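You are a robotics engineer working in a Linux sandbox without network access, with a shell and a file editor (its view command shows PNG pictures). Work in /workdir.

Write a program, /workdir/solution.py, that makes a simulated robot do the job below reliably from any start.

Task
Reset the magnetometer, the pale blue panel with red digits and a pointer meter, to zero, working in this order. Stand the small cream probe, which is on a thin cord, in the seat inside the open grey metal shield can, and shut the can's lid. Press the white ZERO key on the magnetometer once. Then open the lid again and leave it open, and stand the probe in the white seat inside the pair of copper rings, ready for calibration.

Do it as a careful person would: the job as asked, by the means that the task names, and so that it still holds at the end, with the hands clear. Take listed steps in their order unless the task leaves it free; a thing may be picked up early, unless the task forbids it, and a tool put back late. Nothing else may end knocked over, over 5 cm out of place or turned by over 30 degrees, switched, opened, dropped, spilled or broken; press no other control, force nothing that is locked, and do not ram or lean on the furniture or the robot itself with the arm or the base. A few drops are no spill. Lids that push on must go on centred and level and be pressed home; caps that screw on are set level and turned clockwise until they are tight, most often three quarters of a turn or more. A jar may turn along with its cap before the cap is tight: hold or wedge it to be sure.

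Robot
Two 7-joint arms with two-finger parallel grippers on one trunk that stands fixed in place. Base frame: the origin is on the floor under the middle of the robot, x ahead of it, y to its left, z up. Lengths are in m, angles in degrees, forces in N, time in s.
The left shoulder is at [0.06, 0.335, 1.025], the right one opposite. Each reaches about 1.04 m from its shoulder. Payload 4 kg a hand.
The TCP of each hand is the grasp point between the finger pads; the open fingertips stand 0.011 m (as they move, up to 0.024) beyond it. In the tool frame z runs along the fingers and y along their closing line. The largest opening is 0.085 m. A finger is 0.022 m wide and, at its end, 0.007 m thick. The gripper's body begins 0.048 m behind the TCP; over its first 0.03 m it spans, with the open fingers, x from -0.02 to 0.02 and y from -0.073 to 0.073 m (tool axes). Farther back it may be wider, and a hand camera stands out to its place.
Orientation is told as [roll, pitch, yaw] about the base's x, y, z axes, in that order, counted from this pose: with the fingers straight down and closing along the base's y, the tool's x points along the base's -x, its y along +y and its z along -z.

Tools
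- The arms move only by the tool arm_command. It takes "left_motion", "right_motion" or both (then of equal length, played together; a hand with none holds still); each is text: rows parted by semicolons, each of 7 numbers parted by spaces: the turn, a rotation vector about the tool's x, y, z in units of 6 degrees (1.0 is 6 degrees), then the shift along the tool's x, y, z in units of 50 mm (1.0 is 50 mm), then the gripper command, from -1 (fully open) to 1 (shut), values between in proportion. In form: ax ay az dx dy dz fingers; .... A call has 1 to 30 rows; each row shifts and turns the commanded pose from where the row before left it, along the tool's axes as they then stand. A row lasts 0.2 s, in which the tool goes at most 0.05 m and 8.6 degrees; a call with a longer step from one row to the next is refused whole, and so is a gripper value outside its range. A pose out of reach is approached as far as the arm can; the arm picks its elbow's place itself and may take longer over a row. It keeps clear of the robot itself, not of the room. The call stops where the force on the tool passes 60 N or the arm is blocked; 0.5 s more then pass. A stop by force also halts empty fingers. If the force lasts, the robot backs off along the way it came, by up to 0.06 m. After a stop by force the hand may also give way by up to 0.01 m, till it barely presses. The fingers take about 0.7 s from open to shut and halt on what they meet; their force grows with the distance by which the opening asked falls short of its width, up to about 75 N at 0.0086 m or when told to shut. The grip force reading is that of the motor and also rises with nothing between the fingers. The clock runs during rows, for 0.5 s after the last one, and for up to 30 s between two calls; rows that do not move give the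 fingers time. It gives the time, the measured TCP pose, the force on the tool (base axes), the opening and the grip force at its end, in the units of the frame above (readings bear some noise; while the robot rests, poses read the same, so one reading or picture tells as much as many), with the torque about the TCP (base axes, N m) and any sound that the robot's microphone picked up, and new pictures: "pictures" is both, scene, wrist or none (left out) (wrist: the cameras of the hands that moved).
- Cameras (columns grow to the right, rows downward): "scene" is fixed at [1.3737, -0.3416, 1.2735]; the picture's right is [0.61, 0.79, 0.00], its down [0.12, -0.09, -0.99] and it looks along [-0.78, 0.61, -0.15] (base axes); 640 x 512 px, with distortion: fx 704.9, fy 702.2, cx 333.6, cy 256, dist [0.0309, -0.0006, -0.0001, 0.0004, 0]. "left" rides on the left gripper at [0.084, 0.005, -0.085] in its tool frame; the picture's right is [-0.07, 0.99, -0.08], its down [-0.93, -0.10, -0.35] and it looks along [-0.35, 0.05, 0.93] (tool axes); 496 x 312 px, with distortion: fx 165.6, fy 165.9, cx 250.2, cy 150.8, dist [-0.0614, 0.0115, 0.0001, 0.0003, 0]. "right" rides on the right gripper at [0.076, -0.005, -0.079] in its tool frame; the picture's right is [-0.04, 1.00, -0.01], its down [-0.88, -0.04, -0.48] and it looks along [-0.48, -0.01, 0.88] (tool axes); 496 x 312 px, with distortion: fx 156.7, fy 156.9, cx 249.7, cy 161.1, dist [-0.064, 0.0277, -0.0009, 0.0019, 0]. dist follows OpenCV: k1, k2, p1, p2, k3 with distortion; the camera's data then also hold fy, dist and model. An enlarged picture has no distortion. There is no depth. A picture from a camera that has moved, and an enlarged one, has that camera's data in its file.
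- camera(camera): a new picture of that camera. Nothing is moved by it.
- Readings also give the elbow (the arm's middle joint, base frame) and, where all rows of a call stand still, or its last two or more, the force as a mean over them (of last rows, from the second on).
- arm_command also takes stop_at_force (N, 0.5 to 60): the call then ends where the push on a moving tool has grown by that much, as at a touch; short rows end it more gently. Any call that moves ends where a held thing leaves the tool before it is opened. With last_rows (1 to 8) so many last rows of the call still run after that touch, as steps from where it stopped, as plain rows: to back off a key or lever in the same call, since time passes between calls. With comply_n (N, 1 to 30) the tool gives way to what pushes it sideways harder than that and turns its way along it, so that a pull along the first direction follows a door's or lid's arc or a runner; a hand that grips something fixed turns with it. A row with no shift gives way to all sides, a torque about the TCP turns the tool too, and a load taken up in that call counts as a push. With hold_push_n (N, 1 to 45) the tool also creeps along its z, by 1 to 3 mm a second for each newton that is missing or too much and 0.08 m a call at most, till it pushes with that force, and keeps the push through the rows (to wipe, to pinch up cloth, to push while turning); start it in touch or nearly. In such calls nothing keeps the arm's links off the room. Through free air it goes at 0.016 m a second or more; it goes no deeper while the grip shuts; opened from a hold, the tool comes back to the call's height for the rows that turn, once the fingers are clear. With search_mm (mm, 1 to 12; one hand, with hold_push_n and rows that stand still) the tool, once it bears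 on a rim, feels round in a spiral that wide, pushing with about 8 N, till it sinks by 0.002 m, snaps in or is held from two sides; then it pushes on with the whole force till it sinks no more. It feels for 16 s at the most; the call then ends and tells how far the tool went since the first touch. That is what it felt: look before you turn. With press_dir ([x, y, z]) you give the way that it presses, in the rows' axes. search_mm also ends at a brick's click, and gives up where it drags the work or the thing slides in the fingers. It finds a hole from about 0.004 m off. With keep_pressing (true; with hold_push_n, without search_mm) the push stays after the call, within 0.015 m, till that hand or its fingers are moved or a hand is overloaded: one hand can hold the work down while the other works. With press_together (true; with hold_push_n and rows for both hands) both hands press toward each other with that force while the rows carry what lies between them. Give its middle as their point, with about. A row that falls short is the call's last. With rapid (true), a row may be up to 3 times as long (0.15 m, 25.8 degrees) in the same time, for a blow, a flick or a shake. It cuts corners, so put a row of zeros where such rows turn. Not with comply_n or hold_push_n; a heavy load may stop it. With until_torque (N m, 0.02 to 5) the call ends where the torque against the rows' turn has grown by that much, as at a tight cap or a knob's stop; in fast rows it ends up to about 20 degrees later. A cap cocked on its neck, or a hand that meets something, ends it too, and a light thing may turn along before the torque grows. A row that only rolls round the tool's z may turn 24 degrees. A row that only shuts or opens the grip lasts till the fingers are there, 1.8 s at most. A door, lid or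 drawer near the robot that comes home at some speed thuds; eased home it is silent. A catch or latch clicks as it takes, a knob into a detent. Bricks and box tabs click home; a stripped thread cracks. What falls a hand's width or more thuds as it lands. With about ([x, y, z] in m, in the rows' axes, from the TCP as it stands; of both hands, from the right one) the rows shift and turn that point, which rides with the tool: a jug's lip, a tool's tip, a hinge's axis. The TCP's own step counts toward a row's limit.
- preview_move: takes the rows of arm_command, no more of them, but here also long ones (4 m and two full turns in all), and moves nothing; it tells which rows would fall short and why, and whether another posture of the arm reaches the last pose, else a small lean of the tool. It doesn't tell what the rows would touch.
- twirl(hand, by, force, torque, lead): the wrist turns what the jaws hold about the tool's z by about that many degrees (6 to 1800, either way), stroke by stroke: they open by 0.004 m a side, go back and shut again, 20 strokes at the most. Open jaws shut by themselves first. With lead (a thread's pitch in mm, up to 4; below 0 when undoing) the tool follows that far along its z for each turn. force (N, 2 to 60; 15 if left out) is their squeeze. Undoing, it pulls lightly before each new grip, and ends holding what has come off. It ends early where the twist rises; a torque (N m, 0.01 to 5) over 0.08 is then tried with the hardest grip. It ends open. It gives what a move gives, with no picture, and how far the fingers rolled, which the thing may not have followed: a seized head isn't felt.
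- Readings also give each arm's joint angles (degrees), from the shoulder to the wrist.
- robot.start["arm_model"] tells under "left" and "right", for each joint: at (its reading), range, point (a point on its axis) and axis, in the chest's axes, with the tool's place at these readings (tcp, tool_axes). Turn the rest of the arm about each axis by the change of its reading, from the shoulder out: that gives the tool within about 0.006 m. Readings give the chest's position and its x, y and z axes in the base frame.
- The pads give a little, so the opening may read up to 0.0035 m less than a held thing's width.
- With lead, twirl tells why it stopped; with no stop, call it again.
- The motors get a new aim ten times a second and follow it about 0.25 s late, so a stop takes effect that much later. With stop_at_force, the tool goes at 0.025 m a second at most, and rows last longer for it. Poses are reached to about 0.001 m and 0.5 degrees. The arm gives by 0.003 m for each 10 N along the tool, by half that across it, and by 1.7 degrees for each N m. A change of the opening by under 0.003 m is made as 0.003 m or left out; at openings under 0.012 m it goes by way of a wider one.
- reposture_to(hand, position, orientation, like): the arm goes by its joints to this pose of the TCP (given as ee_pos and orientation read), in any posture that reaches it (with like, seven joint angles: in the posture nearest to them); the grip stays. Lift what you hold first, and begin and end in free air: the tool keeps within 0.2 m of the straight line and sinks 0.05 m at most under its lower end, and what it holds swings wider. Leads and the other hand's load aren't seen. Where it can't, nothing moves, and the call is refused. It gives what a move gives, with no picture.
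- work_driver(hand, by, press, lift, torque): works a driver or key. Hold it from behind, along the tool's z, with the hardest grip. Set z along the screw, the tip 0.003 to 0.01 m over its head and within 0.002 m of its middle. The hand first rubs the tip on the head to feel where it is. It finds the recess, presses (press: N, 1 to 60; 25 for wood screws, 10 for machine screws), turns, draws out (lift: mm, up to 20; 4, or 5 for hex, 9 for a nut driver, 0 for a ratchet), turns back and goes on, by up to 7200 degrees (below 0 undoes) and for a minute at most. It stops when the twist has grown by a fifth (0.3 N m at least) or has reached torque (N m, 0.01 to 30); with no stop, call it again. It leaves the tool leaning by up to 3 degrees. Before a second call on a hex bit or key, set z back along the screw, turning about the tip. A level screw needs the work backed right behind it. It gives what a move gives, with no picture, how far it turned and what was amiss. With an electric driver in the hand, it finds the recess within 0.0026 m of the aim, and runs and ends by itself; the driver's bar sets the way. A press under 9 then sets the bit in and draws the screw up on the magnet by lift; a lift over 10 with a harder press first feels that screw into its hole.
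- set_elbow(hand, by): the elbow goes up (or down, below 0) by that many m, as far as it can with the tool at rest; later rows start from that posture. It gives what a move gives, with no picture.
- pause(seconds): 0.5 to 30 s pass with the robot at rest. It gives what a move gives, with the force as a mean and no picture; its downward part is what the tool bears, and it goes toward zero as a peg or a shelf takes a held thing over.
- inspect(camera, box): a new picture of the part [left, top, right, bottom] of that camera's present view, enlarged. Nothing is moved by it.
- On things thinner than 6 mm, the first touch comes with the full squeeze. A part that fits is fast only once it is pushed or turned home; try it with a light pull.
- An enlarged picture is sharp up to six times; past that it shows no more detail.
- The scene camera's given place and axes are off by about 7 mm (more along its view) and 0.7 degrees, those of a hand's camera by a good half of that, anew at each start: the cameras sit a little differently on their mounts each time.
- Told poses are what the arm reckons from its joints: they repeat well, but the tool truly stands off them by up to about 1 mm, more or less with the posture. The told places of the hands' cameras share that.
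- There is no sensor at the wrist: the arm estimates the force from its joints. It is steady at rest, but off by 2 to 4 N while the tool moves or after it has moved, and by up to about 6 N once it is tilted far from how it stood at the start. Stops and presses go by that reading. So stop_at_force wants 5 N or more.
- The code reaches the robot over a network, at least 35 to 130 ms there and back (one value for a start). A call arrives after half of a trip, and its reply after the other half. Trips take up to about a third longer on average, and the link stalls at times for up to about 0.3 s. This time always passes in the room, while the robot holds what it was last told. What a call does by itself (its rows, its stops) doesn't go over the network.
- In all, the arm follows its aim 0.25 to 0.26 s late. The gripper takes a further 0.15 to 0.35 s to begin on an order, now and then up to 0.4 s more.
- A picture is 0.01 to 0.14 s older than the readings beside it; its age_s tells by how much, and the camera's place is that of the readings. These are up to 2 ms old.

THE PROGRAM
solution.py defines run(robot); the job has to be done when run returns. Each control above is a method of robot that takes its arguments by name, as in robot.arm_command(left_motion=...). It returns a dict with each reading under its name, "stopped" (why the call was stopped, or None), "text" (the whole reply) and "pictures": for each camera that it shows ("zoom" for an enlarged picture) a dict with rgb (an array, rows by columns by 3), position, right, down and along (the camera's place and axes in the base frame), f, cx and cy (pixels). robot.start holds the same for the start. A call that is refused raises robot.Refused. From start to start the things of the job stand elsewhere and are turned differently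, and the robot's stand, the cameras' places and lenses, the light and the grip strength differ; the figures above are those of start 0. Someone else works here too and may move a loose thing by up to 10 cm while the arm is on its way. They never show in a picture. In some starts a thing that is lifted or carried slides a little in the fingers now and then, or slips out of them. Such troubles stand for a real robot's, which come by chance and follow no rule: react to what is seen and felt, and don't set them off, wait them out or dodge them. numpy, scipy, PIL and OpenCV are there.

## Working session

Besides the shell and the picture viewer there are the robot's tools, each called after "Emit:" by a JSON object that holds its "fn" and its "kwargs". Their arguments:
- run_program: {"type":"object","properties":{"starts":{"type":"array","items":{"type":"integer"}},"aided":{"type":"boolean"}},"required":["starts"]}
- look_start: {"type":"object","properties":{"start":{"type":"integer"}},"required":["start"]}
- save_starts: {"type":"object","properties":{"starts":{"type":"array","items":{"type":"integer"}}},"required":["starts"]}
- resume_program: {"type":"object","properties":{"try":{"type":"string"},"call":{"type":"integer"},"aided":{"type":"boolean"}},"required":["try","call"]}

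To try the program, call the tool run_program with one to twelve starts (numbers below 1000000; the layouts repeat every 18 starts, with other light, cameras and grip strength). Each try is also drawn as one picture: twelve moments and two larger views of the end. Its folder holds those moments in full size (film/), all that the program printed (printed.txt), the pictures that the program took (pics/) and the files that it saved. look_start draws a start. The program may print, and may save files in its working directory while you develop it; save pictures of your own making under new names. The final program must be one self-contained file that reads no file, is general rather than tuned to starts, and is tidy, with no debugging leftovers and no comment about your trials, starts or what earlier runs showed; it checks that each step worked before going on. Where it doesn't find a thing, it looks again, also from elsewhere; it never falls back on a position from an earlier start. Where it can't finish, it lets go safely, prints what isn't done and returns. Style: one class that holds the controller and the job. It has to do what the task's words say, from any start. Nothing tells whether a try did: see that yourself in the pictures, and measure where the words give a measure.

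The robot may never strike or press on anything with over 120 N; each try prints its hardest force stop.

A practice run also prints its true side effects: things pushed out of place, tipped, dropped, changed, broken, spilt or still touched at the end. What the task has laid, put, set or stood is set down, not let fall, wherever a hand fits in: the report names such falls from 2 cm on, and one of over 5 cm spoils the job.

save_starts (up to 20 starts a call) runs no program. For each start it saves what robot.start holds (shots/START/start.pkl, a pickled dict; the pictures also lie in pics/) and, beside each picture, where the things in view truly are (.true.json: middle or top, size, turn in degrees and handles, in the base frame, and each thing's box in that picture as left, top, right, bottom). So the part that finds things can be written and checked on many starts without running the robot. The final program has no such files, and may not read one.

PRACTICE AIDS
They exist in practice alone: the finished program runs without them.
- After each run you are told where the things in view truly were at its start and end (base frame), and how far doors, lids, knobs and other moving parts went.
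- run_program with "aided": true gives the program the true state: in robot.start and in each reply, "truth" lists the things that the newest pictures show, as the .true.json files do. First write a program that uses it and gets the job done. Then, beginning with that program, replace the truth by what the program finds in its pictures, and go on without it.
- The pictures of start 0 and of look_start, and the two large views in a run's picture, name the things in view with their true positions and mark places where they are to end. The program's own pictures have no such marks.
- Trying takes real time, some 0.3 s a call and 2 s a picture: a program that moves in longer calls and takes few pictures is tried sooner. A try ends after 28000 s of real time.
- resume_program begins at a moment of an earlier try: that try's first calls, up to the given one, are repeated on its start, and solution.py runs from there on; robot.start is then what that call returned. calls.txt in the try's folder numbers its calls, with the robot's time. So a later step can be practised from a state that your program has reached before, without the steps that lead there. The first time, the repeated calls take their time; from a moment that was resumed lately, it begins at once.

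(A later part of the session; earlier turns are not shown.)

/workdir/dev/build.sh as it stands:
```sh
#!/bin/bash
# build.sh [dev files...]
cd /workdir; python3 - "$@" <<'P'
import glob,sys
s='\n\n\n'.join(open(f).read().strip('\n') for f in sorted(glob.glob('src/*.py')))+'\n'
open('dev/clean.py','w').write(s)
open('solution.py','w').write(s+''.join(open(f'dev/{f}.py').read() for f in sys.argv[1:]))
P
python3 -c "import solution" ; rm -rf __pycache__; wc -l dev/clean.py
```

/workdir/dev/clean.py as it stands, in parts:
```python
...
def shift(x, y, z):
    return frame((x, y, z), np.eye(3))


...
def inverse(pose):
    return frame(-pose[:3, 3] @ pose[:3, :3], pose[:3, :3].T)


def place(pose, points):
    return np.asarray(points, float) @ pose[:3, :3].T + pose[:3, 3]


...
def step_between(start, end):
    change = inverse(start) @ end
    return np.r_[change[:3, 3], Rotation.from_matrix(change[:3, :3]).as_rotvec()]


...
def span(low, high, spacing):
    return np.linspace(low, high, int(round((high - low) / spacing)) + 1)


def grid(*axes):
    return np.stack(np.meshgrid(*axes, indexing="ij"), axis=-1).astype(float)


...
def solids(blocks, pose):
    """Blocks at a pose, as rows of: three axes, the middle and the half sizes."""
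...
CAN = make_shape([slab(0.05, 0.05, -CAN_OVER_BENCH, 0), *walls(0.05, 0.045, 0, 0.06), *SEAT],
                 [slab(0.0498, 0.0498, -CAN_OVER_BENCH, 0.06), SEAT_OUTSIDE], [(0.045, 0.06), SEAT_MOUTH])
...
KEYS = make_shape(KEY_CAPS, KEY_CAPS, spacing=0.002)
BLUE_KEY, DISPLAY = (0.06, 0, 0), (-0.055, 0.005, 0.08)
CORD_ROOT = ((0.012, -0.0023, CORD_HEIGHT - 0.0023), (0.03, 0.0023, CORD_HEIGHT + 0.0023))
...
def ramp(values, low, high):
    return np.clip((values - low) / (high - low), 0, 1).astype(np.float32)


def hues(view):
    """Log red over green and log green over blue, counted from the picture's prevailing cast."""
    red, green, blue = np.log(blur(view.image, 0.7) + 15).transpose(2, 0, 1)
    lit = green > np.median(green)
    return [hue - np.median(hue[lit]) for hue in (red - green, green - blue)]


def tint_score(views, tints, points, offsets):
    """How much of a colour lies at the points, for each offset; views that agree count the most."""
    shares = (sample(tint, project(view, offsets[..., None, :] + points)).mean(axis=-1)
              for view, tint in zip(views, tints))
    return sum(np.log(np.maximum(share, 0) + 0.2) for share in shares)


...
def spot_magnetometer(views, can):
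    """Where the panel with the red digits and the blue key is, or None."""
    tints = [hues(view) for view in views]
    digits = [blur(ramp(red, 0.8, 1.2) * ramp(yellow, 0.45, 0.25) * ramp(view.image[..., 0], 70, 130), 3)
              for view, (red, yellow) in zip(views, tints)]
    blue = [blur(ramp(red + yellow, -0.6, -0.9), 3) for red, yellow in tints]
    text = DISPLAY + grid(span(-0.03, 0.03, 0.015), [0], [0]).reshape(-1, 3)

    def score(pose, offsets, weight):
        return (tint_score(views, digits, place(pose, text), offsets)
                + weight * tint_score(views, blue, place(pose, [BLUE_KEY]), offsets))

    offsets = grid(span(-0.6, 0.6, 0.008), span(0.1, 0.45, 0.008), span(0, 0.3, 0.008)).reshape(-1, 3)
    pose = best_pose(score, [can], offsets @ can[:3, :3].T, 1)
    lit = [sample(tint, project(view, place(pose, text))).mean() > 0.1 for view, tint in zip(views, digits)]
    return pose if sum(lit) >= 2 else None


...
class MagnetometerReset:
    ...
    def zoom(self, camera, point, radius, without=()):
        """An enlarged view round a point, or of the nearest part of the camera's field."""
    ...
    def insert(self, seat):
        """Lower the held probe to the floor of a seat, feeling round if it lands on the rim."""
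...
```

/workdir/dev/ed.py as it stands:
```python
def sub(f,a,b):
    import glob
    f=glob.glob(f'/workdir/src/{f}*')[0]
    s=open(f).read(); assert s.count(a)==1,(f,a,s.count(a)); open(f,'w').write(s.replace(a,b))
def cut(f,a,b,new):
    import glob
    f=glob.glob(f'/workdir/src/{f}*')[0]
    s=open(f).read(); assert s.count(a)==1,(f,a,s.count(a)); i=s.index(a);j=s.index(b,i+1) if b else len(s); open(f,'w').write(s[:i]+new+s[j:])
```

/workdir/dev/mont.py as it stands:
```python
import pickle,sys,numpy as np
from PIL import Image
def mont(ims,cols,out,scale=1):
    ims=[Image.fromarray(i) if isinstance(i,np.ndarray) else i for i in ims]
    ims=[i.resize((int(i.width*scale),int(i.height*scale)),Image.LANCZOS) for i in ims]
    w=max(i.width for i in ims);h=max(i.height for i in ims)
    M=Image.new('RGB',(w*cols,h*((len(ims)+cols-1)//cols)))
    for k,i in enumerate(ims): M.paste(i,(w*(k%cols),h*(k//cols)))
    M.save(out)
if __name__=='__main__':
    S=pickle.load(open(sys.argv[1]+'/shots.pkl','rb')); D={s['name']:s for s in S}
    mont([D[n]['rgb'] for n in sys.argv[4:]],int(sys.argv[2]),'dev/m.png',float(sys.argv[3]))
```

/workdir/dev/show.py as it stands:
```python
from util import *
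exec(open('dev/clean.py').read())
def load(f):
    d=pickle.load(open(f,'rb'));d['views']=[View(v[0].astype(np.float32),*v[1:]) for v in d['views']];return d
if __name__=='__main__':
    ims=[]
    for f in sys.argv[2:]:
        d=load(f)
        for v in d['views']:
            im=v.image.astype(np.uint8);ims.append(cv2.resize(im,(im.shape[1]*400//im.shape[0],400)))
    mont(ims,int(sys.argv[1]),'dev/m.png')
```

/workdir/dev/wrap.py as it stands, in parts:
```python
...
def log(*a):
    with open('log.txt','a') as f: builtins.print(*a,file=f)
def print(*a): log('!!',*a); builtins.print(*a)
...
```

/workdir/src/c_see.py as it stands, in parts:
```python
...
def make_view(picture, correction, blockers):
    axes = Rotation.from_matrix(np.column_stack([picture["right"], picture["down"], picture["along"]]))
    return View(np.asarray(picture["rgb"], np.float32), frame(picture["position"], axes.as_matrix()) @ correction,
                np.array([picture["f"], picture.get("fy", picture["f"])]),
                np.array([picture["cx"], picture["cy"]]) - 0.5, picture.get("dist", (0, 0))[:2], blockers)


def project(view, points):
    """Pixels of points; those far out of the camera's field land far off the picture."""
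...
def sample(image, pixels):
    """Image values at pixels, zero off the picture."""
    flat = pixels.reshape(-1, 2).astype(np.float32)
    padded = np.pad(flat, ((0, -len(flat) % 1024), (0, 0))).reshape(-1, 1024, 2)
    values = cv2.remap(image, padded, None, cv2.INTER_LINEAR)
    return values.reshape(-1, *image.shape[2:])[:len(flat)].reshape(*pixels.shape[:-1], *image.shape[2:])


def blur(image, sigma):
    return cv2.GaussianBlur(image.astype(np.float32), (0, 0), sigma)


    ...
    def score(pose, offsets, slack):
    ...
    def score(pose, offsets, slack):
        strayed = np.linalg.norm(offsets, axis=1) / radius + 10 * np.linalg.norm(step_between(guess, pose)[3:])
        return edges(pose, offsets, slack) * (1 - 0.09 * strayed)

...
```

View /workdir/dev/m.png

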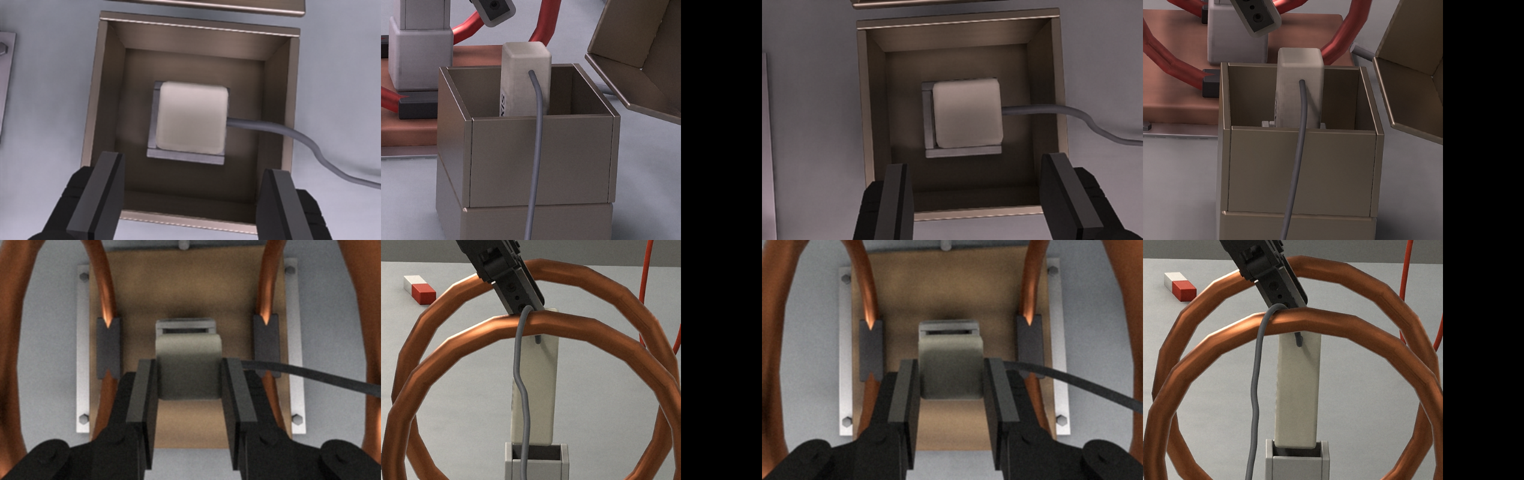

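```bash
cd /workdir && cat > dev/slides.py <<'E'
import sys,re,numpy as np
np.set_printoptions(precision=0,suppress=True)
for d in sys.argv[1:]:
    out=[];tcp=None;true=None;held=False;ref=None
    for l in open(d+'/log.txt'):
        m=re.match(r'\s+#(\d+) t(\d+) \w \[(.*?)\].* w([\d.]+)',l)
        if m:
            tcp=np.array(m[3].split(),float);h=abs(float(m[4])-28)<4
            if h and not held: ref=true-tcp;out.append('|')
            held=h
        m=re.search(r'_PROBE.*true centre \[(.*?)\] tilt (\d+)',l)
        if m:
            true=np.array(m[1].split(),float)
            if held and (out[-1]=='|' or out[-2]=='|'): e=true-tcp-ref;out.append('y%+.0f z%+.0f t%s'%(e[1],e[2],m[2]))
    print(d[5:],*out[:18])
E
python3 dev/slides.py runs/016_start{37,38,41,42,46,47,48,52,53} runs/015_* runs/011_start4; grep -v "^   #" runs/016_start46/log.txt | sed -n '/_find/,/^plan (/p' | cut -c1-170;  grep -v "^   #" runs/016_start38/log.txt | awk '/^plan/{n++} n>=2' | grep -v "COIL\|CAN\|attempt" | sed 's/moved \[[^]]*\]//' | cut -c1-150 | head -24
```

```text
016_start37 | y-1 z-0 t0 | y-0 z-0 t1
016_start38 | y-2 z-1 t3 | y-0 z+0 t0 | y+19 z+4 t13 y+19 z+4 t13 | y+12 z-4 t2 y+13 z-8 t1
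016_start41 | y-1 z+1 t1 y+1 z+0 t1 | y+3 z-0 t2
016_start42 | y-0 z+1 t1 | y-1 z-2 t1
016_start46 | y-0 z+0 t0 | y-1 z-0 t1
016_start47 | y-0 z-3 t1 | y+1 z-0 t0
016_start48 | y-1 z-2 t1 | y-1 z-4 t2 y-0 z-8 t1 | y+18 z-2 t2
016_start52 | y-0 z-1 t2 | y+1 z+1 t9 y+1 z+1 t8 | y-1 z-8 t5 y-1 z-7 t5 | y+2 z-0 t1
016_start53 | y-0 z-1 t1 y+0 z-0 t1 | y-0 z-1 t1
015_start17 | y-1 z-1 t1 | y+1 z-0 t1
015_start6 | y+0 z+1 t0 y-8 z-1 t8 | y+0 z-1 t0 | y+1 z+1 t1
015_start9 | y+1 z-0 t1 | y+1 z+1 t2
011_start4 | y+0 z+1 t1 | y+1 z+1 t1
042_find [211.5  79.1 -18.1] [-0.5 -0.1  0.3] sup 0.63 centre [211.4  79.4  26.9] true centre [210.6  80.6   3. ] tilt 0 cpu 9.3
face_cord [211.4  79.8  71.9] [179.5   0.4   0.2]
plan None cpu 1.3
plan None cpu 11.4
!! Trouble: no hand can take the probe as it lies
== attempt 0 None t 94.8
056_find [212.   78.9 -42.1] [-0.2 -0.4 -0. ] sup 0.67 centre [211.7  79.1   2.9] true centre [210.6  80.6   3. ] tilt 0 cpu 9.0
face_cord [212.   78.9 -42.1] [-0.2 -0.4 -0. ]
plan ('right', 'quarter', 0.0, 'tcp', array([  0. , -16.8,  99.5]), 'tilt', 38.0, 'cost 0.28', '[ 2.3 -1.1  1. ] [ 0. -0.  0.]') cpu 1.4
plan ('left', 'quarter', 0.0, 'tcp', array([  0. , -13.6, 101.6]), 'tilt', 30.0, 'cost 0.42', '[-258.4  -32.3   24.3] [-0.  -0.   0.2]') cpu 3.7
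143_PROBE 2 [ 1.1 -1.7 -0. ] [-0.1 -0.   0.1] sup 0.92  centre [ 1.1 -1.5 45. ] true centre [ 0.5 -0.4 45. ] tilt 0
!! Trouble: the probe is not where it was expected
158_find [ 1.9 -2.  20.6] [-0.5 -0.5  0.4] sup 0.63 centre [ 1.5 -1.6 65.6] true centre [ 0.5 -0.4 45. ] tilt 0 cpu 9.4
face_cord [  1.1  -1.2 110.6] [126.3 127.2  -0. ]
plan None cpu 3.4
plan None cpu 18.3
!! Trouble: no hand can take the probe as it lies
172_find [ 2.2 -2.1  0.4] [  0.3  -0.4 -89.8] sup 0.84 centre [ 1.8 -2.1 45.4] true centre [ 0.5 -0.4 45. ] tilt 0 cpu 8.6
face_cord [ 2.2 -2.1  0.4] [-0.  -0.5  0.2]
plan ('left', 'quarter', 0.0, 'tcp', array([  0. , -13.6, 101.6]), 'tilt', 30.0, 'cost 0.42', '[-258.7  -31.7   25. ] [-0.  -0.   0.3]') cpu 3.7
181_PROBE 2 [ 1.2 -1.9  0.3] [-0.5 -0.1  0.3] sup 0.93  centre [ 1.1 -1.6 45.3] true centre [ 0.5 -0.4 45. ] tilt 0
!! Trouble: the probe is not where it was expected
196_find [ 2.4 -1.8  0.8] [ 0.3 -0.6  0.4] sup 0.84 centre [ 1.9 -2.1 45.7] true centre [ 0.5 -0.4 45. ] tilt 0 cpu 8.9
face_cord [ 2.4 -1.8  0.8] [ 0.3 -0.6  0.4]
plan ('left', 'quarter', 0.0, 'tcp', array([  0. , -13.6, 101.6]), 'tilt', 30.0, 'cost 0.42', '[-258.7  -32.1   26.4] [-0.  -0.   0.5]') cpu 3.8
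205_PROBE 2 [ 1.6 -1.8  0. ] [-0.3 -0.4  0.2] sup 0.94  centre [ 1.3 -1.6 45. ] true centre [ 0.5 -0.4 45. ] tilt 0
211_PROBE 2 [-259.   -30.4   69.1] [-0.3 -0.1  0.2] sup 0.76  centre [-259.1  -30.1  114.1] true centre [-259.6  -29.7  114. ] tilt 0
218_PROBE 2 [-257.4  -31.4   23.8] [ 0.2  0.1 -1.1] sup 0.79  centre [-257.3  -31.6   68.8] true centre [-258.  -31.   70.] tilt 0
!! Trouble: the probe is not where it was expected
233_find [-367.2  193.7   87.1] [31.6 86.  31.8] sup 0.67 centre [-322.2  193.8   87.1] true centre [-258.  -31.   70.] tilt 0 cpu 7.1
face_cord [-277.2  193.9   87.1] [ 31.8 -85.8 -31.6]
plan None cpu 2.8
plan None cpu 17.3
```

```bash
cd /workdir && cat > dev/t_mag.py <<'E'
from show import *
from PIL import Image
def views_of(r):
    d=load(sorted(glob.glob(r+'/*_LID.pkl'))[0]);n=int(os.path.basename(sorted(glob.glob(r+'/*_LID.pkl'))[0])[:3])
    fs=sorted(glob.glob(r+'/pics/*.png'));zs=[i for i,f in enumerate(fs) if 'zoom' in f]
    k=sum(1 for l in open(r+'/calls.txt').read().splitlines()[:n+1] if 'inspect' in l)
    fs=[r+'/pics/000_scene.png']+[f for f in fs[zs[k-1]:] if 'zoom' not in f][:3];V=[]
    for f in fs:
        j=json.load(open(f[:-3]+'json'));j['rgb']=np.array(Image.open(f).convert('RGB'));V.append(make_view(j,np.eye(4),solids(CAN.blocks,d['poses']['can'])))
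    return V,d
if __name__=='__main__':
  ims=[]
  for r in sys.argv[1:]:
    V,d=views_of(r);K=d['bench']@shift(-.045,.215,.07)
    for v in V:
        u=project(v,place(K,(-.02,0,.05))).astype(int);im=np.pad(v.image,((100,100),(100,100),(0,0)))[max(u[1]+55,0):u[1]+145,max(u[0]+40,0):u[0]+160].astype(np.uint8)
        ims.append(im if im.size else np.zeros((90,120,3),np.uint8))
    p=spot_magnetometer(V,d['poses']['can']);print(r,None if p is None else step_between(K,p)[:3]*1000)
  mont(ims,4,'dev/m.png',2.5)
E
python3 dev/t_mag.py runs/016_start{36,39,43}
```

```text
runs/016_start36 None
runs/016_start39 None
runs/016_start43 None
```

View /workdir/dev/m.png

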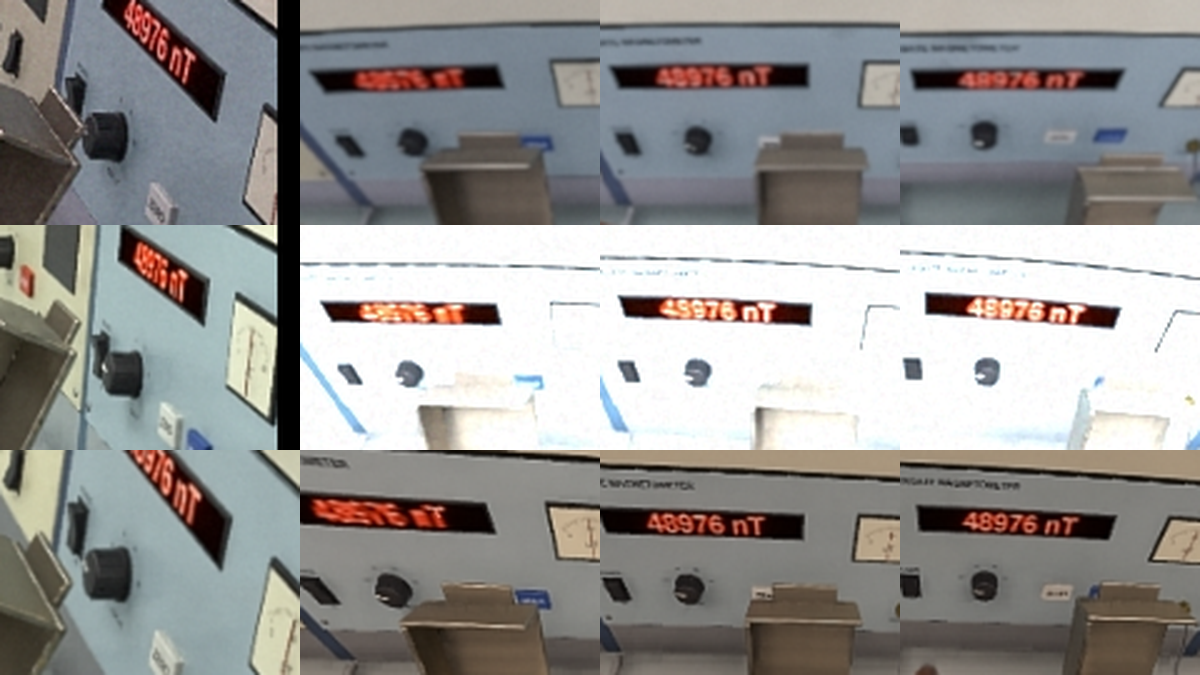

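```bash
cd /workdir && python3 -c "
import sys;sys.path.insert(0,'dev')
from mont import mont
from PIL import Image
import glob,json,numpy as np
fs=sorted(glob.glob('runs/016_start39/pics/*.png'))[:18]
print([f[-13:-4] for f in fs])
ims=[Image.open(f).convert('RGB') for f in fs];ims=[i.resize((i.width*156//i.height,156)) for i in ims]
mont(ims,6,'dev/m.png',1)
print({k:v for k,v in json.load(open(fs[-1][:-3]+'json')).items() if k not in('position','right','down','along')})
for r in sorted(glob.glob('runs/01[156]*')):
    print(r[5:],[(c,[int(100*(np.array(Image.open(f).convert('RGB')).max(2)>250).mean()) for f in sorted(glob.glob(r+'/pics/*%s.png'%c))[:4]]) for c in('left','right')])
"
```

```text
['/000_left', '000_right', '000_scene', '/003_left', '006_right', '/009_left', '/010_zoom', '/012_zoom', '/015_zoom', '020_right', '/021_zoom', '023_right', '026_right', '/028_zoom', '/031_zoom', '/032_zoom', '034_right', '037_right']
{'f': 157.1, 'cx': 247.1, 'cy': 153.0, 'fy': 157.3, 'dist': [-0.1226, 0.0311, -0.0006, 0.0006, 0], 'model': 'radial', 'age_s': 0.02}
011_start4 [('left', [0, 0, 0, 0]), ('right', [0, 0])]
011_start9 [('left', [0, 0, 0, 0]), ('right', [0, 0, 0, 0])]
015_start17 [('left', [0, 0]), ('right', [0, 0, 0, 0])]
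015_start6 [('left', [0, 0, 0, 0]), ('right', [0, 0, 0, 0])]
015_start9 [('left', [0, 0, 0]), ('right', [0, 0, 4, 0])]
016_start36 [('left', [0, 0, 0, 0]), ('right', [0, 1])]
016_start37 [('left', [0, 0, 0, 0]), ('right', [0, 0])]
016_start38 [('left', [0, 0, 1, 0]), ('right', [0, 0])]
016_start39 [('left', [0, 0, 0]), ('right', [50, 64, 66, 68])]
016_start41 [('left', [0, 0, 0]), ('right', [0, 0, 0, 0])]
016_start42 [('left', [0, 0, 1, 1]), ('right', [0, 0, 0])]
016_start43 [('left', [0, 0, 0]), ('right', [0, 0, 0, 0])]
016_start46 [('left', [0, 0, 0, 0]), ('right', [0, 0, 0])]
016_start47 [('left', [0, 0, 0]), ('right', [0, 0, 0, 0])]
016_start48 [('left', [0, 0, 0, 0]), ('right', [0, 0])]
016_start52 [('left', [0, 0, 0, 0]), ('right', [0, 0])]
016_start53 [('left', [0, 0]), ('right', [0, 0, 0, 0])]
```

View /workdir/dev/m.png

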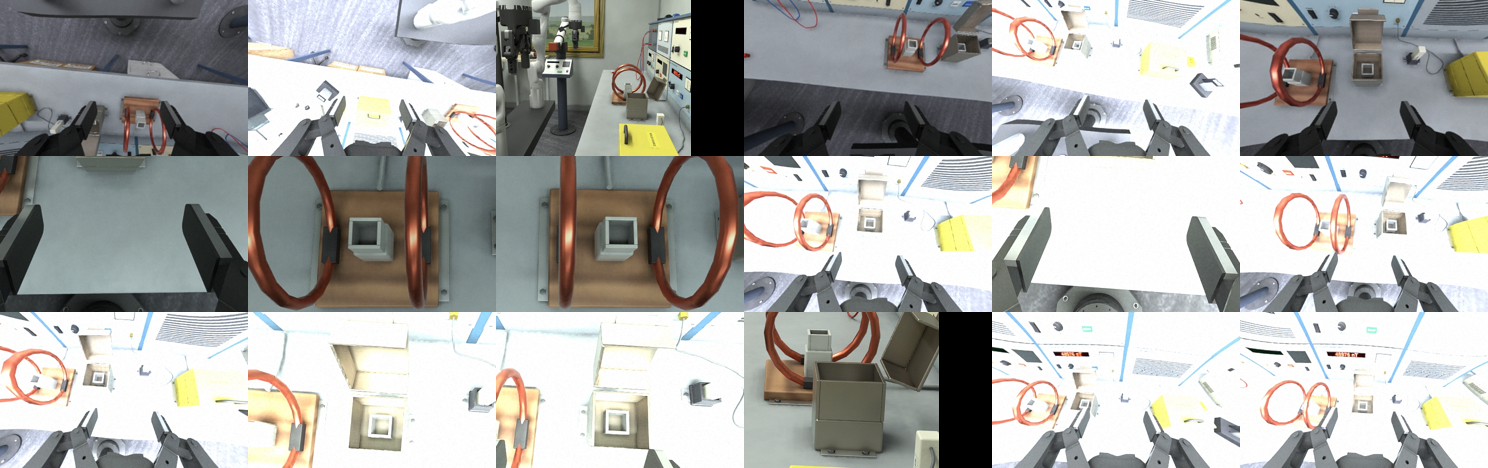

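Emit:
{"fn": "save_starts", "kwargs": {"starts": [200,201,202,203,204,205,206,207,208,209,210,211,212,213,214,215,216,217,218,219]}}

```text
shots/200: start.pkl, pics/000_scene.true.json, pics/000_right.true.json, pics/000_left.true.json
shots/201: start.pkl, pics/000_scene.true.json, pics/000_right.true.json, pics/000_left.true.json
shots/202: start.pkl, pics/000_scene.true.json, pics/000_right.true.json, pics/000_left.true.json
shots/203: start.pkl, pics/000_scene.true.json, pics/000_right.true.json, pics/000_left.true.json
shots/204: start.pkl, pics/000_scene.true.json, pics/000_right.true.json, pics/000_left.true.json
shots/205: start.pkl, pics/000_scene.true.json, pics/000_right.true.json, pics/000_left.true.json
shots/206: start.pkl, pics/000_scene.true.json, pics/000_right.true.json, pics/000_left.true.json
shots/207: start.pkl, pics/000_scene.true.json, pics/000_right.true.json, pics/000_left.true.json
shots/208: start.pkl, pics/000_scene.true.json, pics/000_right.true.json, pics/000_left.true.json
shots/209: start.pkl, pics/000_scene.true.json, pics/000_right.true.json, pics/000_left.true.json
shots/210: start.pkl, pics/000_scene.true.json, pics/000_right.true.json, pics/000_left.true.json
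shots/211: start.pkl, pics/000_scene.true.json, pics/000_right.true.json, pics/000_left.true.json
shots/212: start.pkl, pics/000_scene.true.json, pics/000_right.true.json, pics/000_left.true.json
shots/213: start.pkl, pics/000_scene.true.json, pics/000_right.true.json, pics/000_left.true.json
shots/214: start.pkl, pics/000_scene.true.json, pics/000_right.true.json, pics/000_left.true.json
shots/215: start.pkl, pics/000_scene.true.json, pics/000_right.true.json, pics/000_left.true.json
shots/216: start.pkl, pics/000_scene.true.json, pics/000_right.true.json, pics/000_left.true.json
shots/217: start.pkl, pics/000_scene.true.json, pics/000_right.true.json, pics/000_left.true.json
shots/218: start.pkl, pics/000_scene.true.json, pics/000_right.true.json, pics/000_left.true.json
shots/219: start.pkl, pics/000_scene.true.json, pics/000_right.true.json, pics/000_left.true.json
```

Emit:
{"fn": "save_starts", "kwargs": {"starts": [39,57,75,93,111,129,147,165,43,61,79,97,115,133,151,169,220,221,222,223]}}

```text
shots/39: start.pkl, pics/000_scene.true.json, pics/000_right.true.json, pics/000_left.true.json
shots/57: start.pkl, pics/000_scene.true.json, pics/000_right.true.json, pics/000_left.true.json
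shots/75: start.pkl, pics/000_scene.true.json, pics/000_right.true.json, pics/000_left.true.json
shots/93: start.pkl, pics/000_scene.true.json, pics/000_right.true.json, pics/000_left.true.json
shots/111: start.pkl, pics/000_scene.true.json, pics/000_right.true.json, pics/000_left.true.json
shots/129: start.pkl, pics/000_scene.true.json, pics/000_right.true.json, pics/000_left.true.json
shots/147: start.pkl, pics/000_scene.true.json, pics/000_right.true.json, pics/000_left.true.json
shots/165: start.pkl, pics/000_scene.true.json, pics/000_right.true.json, pics/000_left.true.json
shots/43: start.pkl, pics/000_scene.true.json, pics/000_right.true.json, pics/000_left.true.json
shots/61: start.pkl, pics/000_scene.true.json, pics/000_right.true.json, pics/000_left.true.json
shots/79: start.pkl, pics/000_scene.true.json, pics/000_right.true.json, pics/000_left.true.json
shots/97: start.pkl, pics/000_scene.true.json, pics/000_right.true.json, pics/000_left.true.json
shots/115: start.pkl, pics/000_scene.true.json, pics/000_right.true.json, pics/000_left.true.json
shots/133: start.pkl, pics/000_scene.true.json, pics/000_right.true.json, pics/000_left.true.json
shots/151: start.pkl, pics/000_scene.true.json, pics/000_right.true.json, pics/000_left.true.json
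shots/169: start.pkl, pics/000_scene.true.json, pics/000_right.true.json, pics/000_left.true.json
shots/220: start.pkl, pics/000_scene.true.json, pics/000_right.true.json, pics/000_left.true.json
shots/221: start.pkl, pics/000_scene.true.json, pics/000_right.true.json, pics/000_left.true.json
shots/222: start.pkl, pics/000_scene.true.json, pics/000_right.true.json, pics/000_left.true.json
shots/223: start.pkl, pics/000_scene.true.json, pics/000_right.true.json, pics/000_left.true.json
```

```bash
cd /workdir && cat > dev/t_expo.py <<'E'
from util import *
A={}
for s in sorted(int(x) for x in os.listdir('shots')):
    st=pickle.load(open(f'shots/{s}/start.pkl','rb'))
    for c,p in st['pictures'].items():
        im=np.asarray(p['rgb']);A.setdefault(c,[]).append((round(100*(im.min(2)>245).mean()),int(np.percentile(im.mean(2),90)),s))
for c,v in A.items(): print(c,len(v),'clipped',sorted(v)[::-1][:7],'dark',sorted(v,key=lambda t:t[1])[:4])
E
python3 dev/t_expo.py
```

```text
scene 78 clipped [(34, 255, 27), (5, 236, 11), (5, 206, 129), (4, 238, 207), (4, 222, 210), (4, 222, 206), (2, 218, 3)] dark [(0, 138, 111), (0, 138, 147), (0, 146, 25), (0, 147, 212)]
right 78 clipped [(38, 255, 39), (0, 199, 3), (0, 192, 75), (0, 189, 221), (0, 185, 1), (0, 182, 71), (0, 181, 214)] dark [(0, 115, 35), (0, 119, 200), (0, 123, 25), (0, 124, 32)]
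left 78 clipped [(2, 235, 3), (0, 206, 214), (0, 198, 75), (0, 194, 71), (0, 190, 219), (0, 188, 202), (0, 186, 1)] dark [(0, 111, 151), (0, 119, 32), (0, 124, 30), (0, 125, 25)]
```

```bash
cd /workdir && cat > dev/t_mag2.py <<'E'
from t_mag import *
for r in sys.argv[1:]:
    V,d=views_of(r);K=d['bench']@shift(-.045,.215,.07);row=[]
    for v in V[::2]:
        red,yel=hues(v);P=place(K,DISPLAY+grid(span(-.07,.07,.002),[0],span(-.012,.012,.002)).reshape(-1,3));px=project(v,P)
        R,Y,I=sample(red,px),sample(yel,px),sample(v.image,px);w=np.maximum(I[:,0]-I[:,2],0)**2;m=I[:,0]>np.percentile(I[:,0],75)
        row.append('r%.2f y%.2f I%3.0f bg r%.2f I%3.0f c%s'%(np.median(R[m]),np.median(Y[m]),np.median(I[m,0]),np.median(R[~m]),np.median(I[~m,0]),(place(inverse(K),w@P/w.sum())[::2]*1000).round()))
    print(r[9:],' | '.join(row))
E
python3 dev/t_mag2.py runs/016_* runs/015_*
```

```text
start36 r0.69 y0.07 I174 bg r0.13 I106 c[-53.  87.] | r0.62 y0.11 I157 bg r0.03 I119 c[-61.  89.]
start37 r0.98 y-0.03 I137 bg r0.23 I 65 c[-92.  83.] | r-0.03 y-0.04 I122 bg r-0.08 I113 c[-64.  90.]
start38 r0.83 y0.09 I202 bg r0.21 I 94 c[-81.  87.] | r0.88 y0.15 I213 bg r0.67 I123 c[-70.  85.]
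start39 r0.74 y0.21 I188 bg r0.02 I147 c[-44.  88.] | r0.24 y0.19 I252 bg r0.36 I185 c[-64.  80.]
start41 r0.03 y0.07 I165 bg r0.05 I121 c[-77.  77.] | r0.85 y0.11 I187 bg r0.71 I 86 c[-66.  77.]
start42 r-0.10 y-0.04 I136 bg r-0.11 I134 c[nan nan] | r0.94 y0.27 I174 bg r0.33 I 93 c[-64.  87.]
start43 r-0.01 y-0.04 I163 bg r-0.02 I155 c[-51.  90.] | r0.00 y-0.05 I137 bg r0.08 I117 c[-70.  89.]
start46 r0.80 y0.16 I174 bg r0.33 I117 c[-70.  86.] | r0.93 y0.18 I177 bg r0.16 I 97 c[-66.  88.]
start47 r-0.09 y-0.05 I136 bg r-0.09 I134 c[nan nan] | r0.99 y0.04 I190 bg r0.74 I112 c[-65.  83.]
start48 r1.06 y0.17 I206 bg r0.81 I112 c[-77.  83.] | r1.02 y0.08 I195 bg r0.83 I 88 c[-65.  80.]
start52 r0.75 y0.12 I152 bg r-0.07 I136 c[-74.  89.] | r0.87 y0.23 I190 bg r0.47 I103 c[-61.  86.]
start53 r-0.06 y-0.04 I174 bg r-0.05 I169 c[-72.  69.] | r0.83 y0.01 I172 bg r0.47 I111 c[-70.  85.]
start17 r-0.07 y-0.04 I136 bg r-0.07 I129 c[-60.  91.] | r0.89 y-0.02 I194 bg r0.72 I 78 c[-59.  85.]
start6 r0.70 y-0.00 I200 bg r0.18 I111 c[-73.  87.] | r0.87 y0.00 I193 bg r0.71 I 96 c[-64.  84.]
start9 r0.52 y0.08 I162 bg r0.15 I 76 c[-87.  73.] | r0.81 y-0.02 I159 bg r0.01 I112 c[-71.  89.]/workdir/dev/t_mag2.py:7: RuntimeWarning: invalid value encountered in divide
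  row.append('r%.2f y%.2f I%3.0f bg r%.2f I%3.0f c%s'%(np.median(R[m]),np.median(Y[m]),np.median(I[m,0]),np.median(R[~m]),np.median(I[~m,0]),(place(inverse(K),w@P/w.sum())[::2]*1000).round()))
```

```bash
cd /workdir && cat > dev/t_mag2.py <<'E'
from t_mag import *
A=[]
for r in sys.argv[1:]:
    V,d=views_of(r);K=d['bench']@shift(-.045,.215,.07)
    for v in V[1:]:
        red,yel=hues(v);P=place(K,DISPLAY+grid(span(-.12,.1,.002),[0],span(-.03,.04,.002)).reshape(-1,3));px=project(v,P)
        I=sample(v.image,px);w=np.maximum(I[:,0]-I[:,2]-30,0);A.append(place(inverse(K),w@P/w.sum())*1000)
print(np.median(A,0),np.std(A,0))
E
python3 dev/t_mag2.py runs/016_* runs/015_*
python3 - <<'E'
import sys;sys.path.insert(0,'dev')
from ed import *
sub('b','(-0.055, 0.005, 0.08)','(-0.063, 0.005, 0.087)')
sub('d','''    digits = [blur(ramp(red, 0.8, 1.2) * ramp(yellow, 0.45, 0.25) * ramp(view.image[..., 0], 70, 130), 3)
              for view, (red, yellow) in zip(views, tints)]
''','''    digits = [blur(ramp(red - yellow, 0.2, 0.6) * ramp(red, 0.3, 0.6), 2.5) for red, yellow in tints]
''')
sub('d','ramp(red + yellow, -0.6, -0.9)','ramp(red + yellow, -0.5, -0.8)')
sub('d','span(-0.03, 0.03, 0.015), [0], [0])','span(-0.075, 0.075, 0.025), [0], [0])')
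sub('d','''    def score(pose, offsets, weight):
        return (tint_score(views, digits, place(pose, text), offsets)
                + weight * tint_score(views, blue, place(pose, [BLUE_KEY]), offsets))
''','''    def score(pose, offsets, _):
        return (tint_score(views, digits, place(pose, text), offsets)
                + 0.5 * tint_score(views, blue, place(pose, [BLUE_KEY]), offsets))
''')
sub('d','offsets @ can[:3, :3].T, 1)','offsets @ can[:3, :3].T, None)')
sub('d','.mean() > 0.1 for view','.mean() > 0.2 for view')
E
dev/build.sh wrap; cat > dev/t_mag3.py <<'E'
from t_mag import *
for r in sys.argv[1:]:
    V,d=views_of(r);K=d['bench']@shift(-.045,.215,.07);t=time.time()
    p=spot_magnetometer(V,d['poses']['can']);q=K if p is None else p
    print(r[9:],None if p is None else (step_between(K,p)[:3]*1000).round(),np.array([sample(blur(ramp(a-b,.2,.6)*ramp(a,.3,.6),2.5),project(v,place(q,DISPLAY+np.outer(span(-.075,.075,.025),(1,0,0))))).mean() for v in V for a,b in [hues(v)]]),'%.1f'%(time.time()-t))
E
python3 dev/t_mag3.py runs/016_* runs/015_*
```

```text
[-63.12   5.    86.11] [4.62 0.   6.04]
1195 dev/clean.py
start36 [-1.  6.  1.] [0.87 0.66 0.62 0.54] 0.9
start37 [ 2. -4.  9.] [0.55 0.73 0.71 0.48] 0.8
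start38 [ 5. -6.  2.] [0.89 0.81 0.82 0.71] 0.7
start39 [ 4. 10. -8.] [0.63 0.24 0.27 0.28] 0.7
start41 [-13.  19. -24.] [0.1  0.72 0.75 0.73] 0.8
start42 [-1. 19. -6.] [0.34 0.75 0.73 0.68] 0.7
start43 [8. 6. 3.] [0.78 0.72 0.58 0.54] 0.7
start46 [7. 3. 2.] [0.81 0.8  0.8  0.85] 0.8
start47 [-12.  19. -13.] [0.38 0.83 0.76 0.72] 0.7
start48 [-1.  1. -7.] [0.71 0.77 0.82 0.73] 0.7
start52 [4. 6. 2.] [0.76 0.56 0.66 0.64] 0.8
start53 [-7.  6. -7.] [0.01 0.6  0.67 0.7 ] 0.7
start17 [-0.  2.  1.] [0.54 0.76 0.83 0.82] 0.8
start6 [ -1.  28. -15.] [0.95 0.71 0.77 0.78] 0.7
start9 [ 10. -28.  23.] [0.49 0.92 0.9  0.84] 0.7
```

```bash
cd /workdir && cat > dev/t_mag4.py <<'E'
from t_mag import *
ims=[]
for r in sys.argv[1:]:
    f=sorted(glob.glob(r+'/*_KEYS.pkl'))[0];d=load(f);n=int(os.path.basename(f)[:3]);K=d['pose']
    zs=sorted(glob.glob(r+'/pics/*zoom.png'));k=sum(1 for l in open(r+'/calls.txt').read().splitlines() if 'inspect' in l and int(l.split()[0])<=n)
    def mk(f,c):
        j=json.load(open(f[:-3]+'json'));j['rgb']=np.array(Image.open(f).convert('RGB'));return make_view(j,c,None)
    c=inverse(mk(zs[k-1],np.eye(4)).pose)@d['views'][1].pose
    P=place(K,grid(span(-.22,.1,.001),[.005],span(-.03,.13,.001))[:,0])
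    ims.append(sample(mk(zs[k],c).image,project(mk(zs[k],c),P)).transpose(1,0,2)[::-1].astype(np.uint8))
    g=ims[-1][...,1].astype(float);g[g==0]=np.nan
    col=np.nanmean(g[:,75:85],1);row=np.nanmean(g[38:48],0);dc=np.diff(col[10:80]);dr=np.diff(row)
    print(r[9:],'z',130-(np.nanargmin(dc)+10.5),130-(np.nanargmax(dc)+10.5),'x',np.nanargmin(dr[:75])+.5-220,np.nanargmax(dr[240:290])+240.5-220)
mont(ims[:4],4,'dev/m.png',1)
E
python3 dev/t_mag4.py runs/016_start{37,41,42,47,48,53} 2>&1 | grep -v Warn | grep -v col=
```

```text
start37 z 106.5 76.5 x -162.5 43.5
start41 z 103.5 72.5 x -163.5 43.5
start42 z 104.5 73.5 x -164.5 43.5
start47 z 104.5 73.5 x -165.5 43.5
start48 z 103.5 72.5 x -163.5 43.5
start53 z 103.5 72.5 x -165.5 43.5
```

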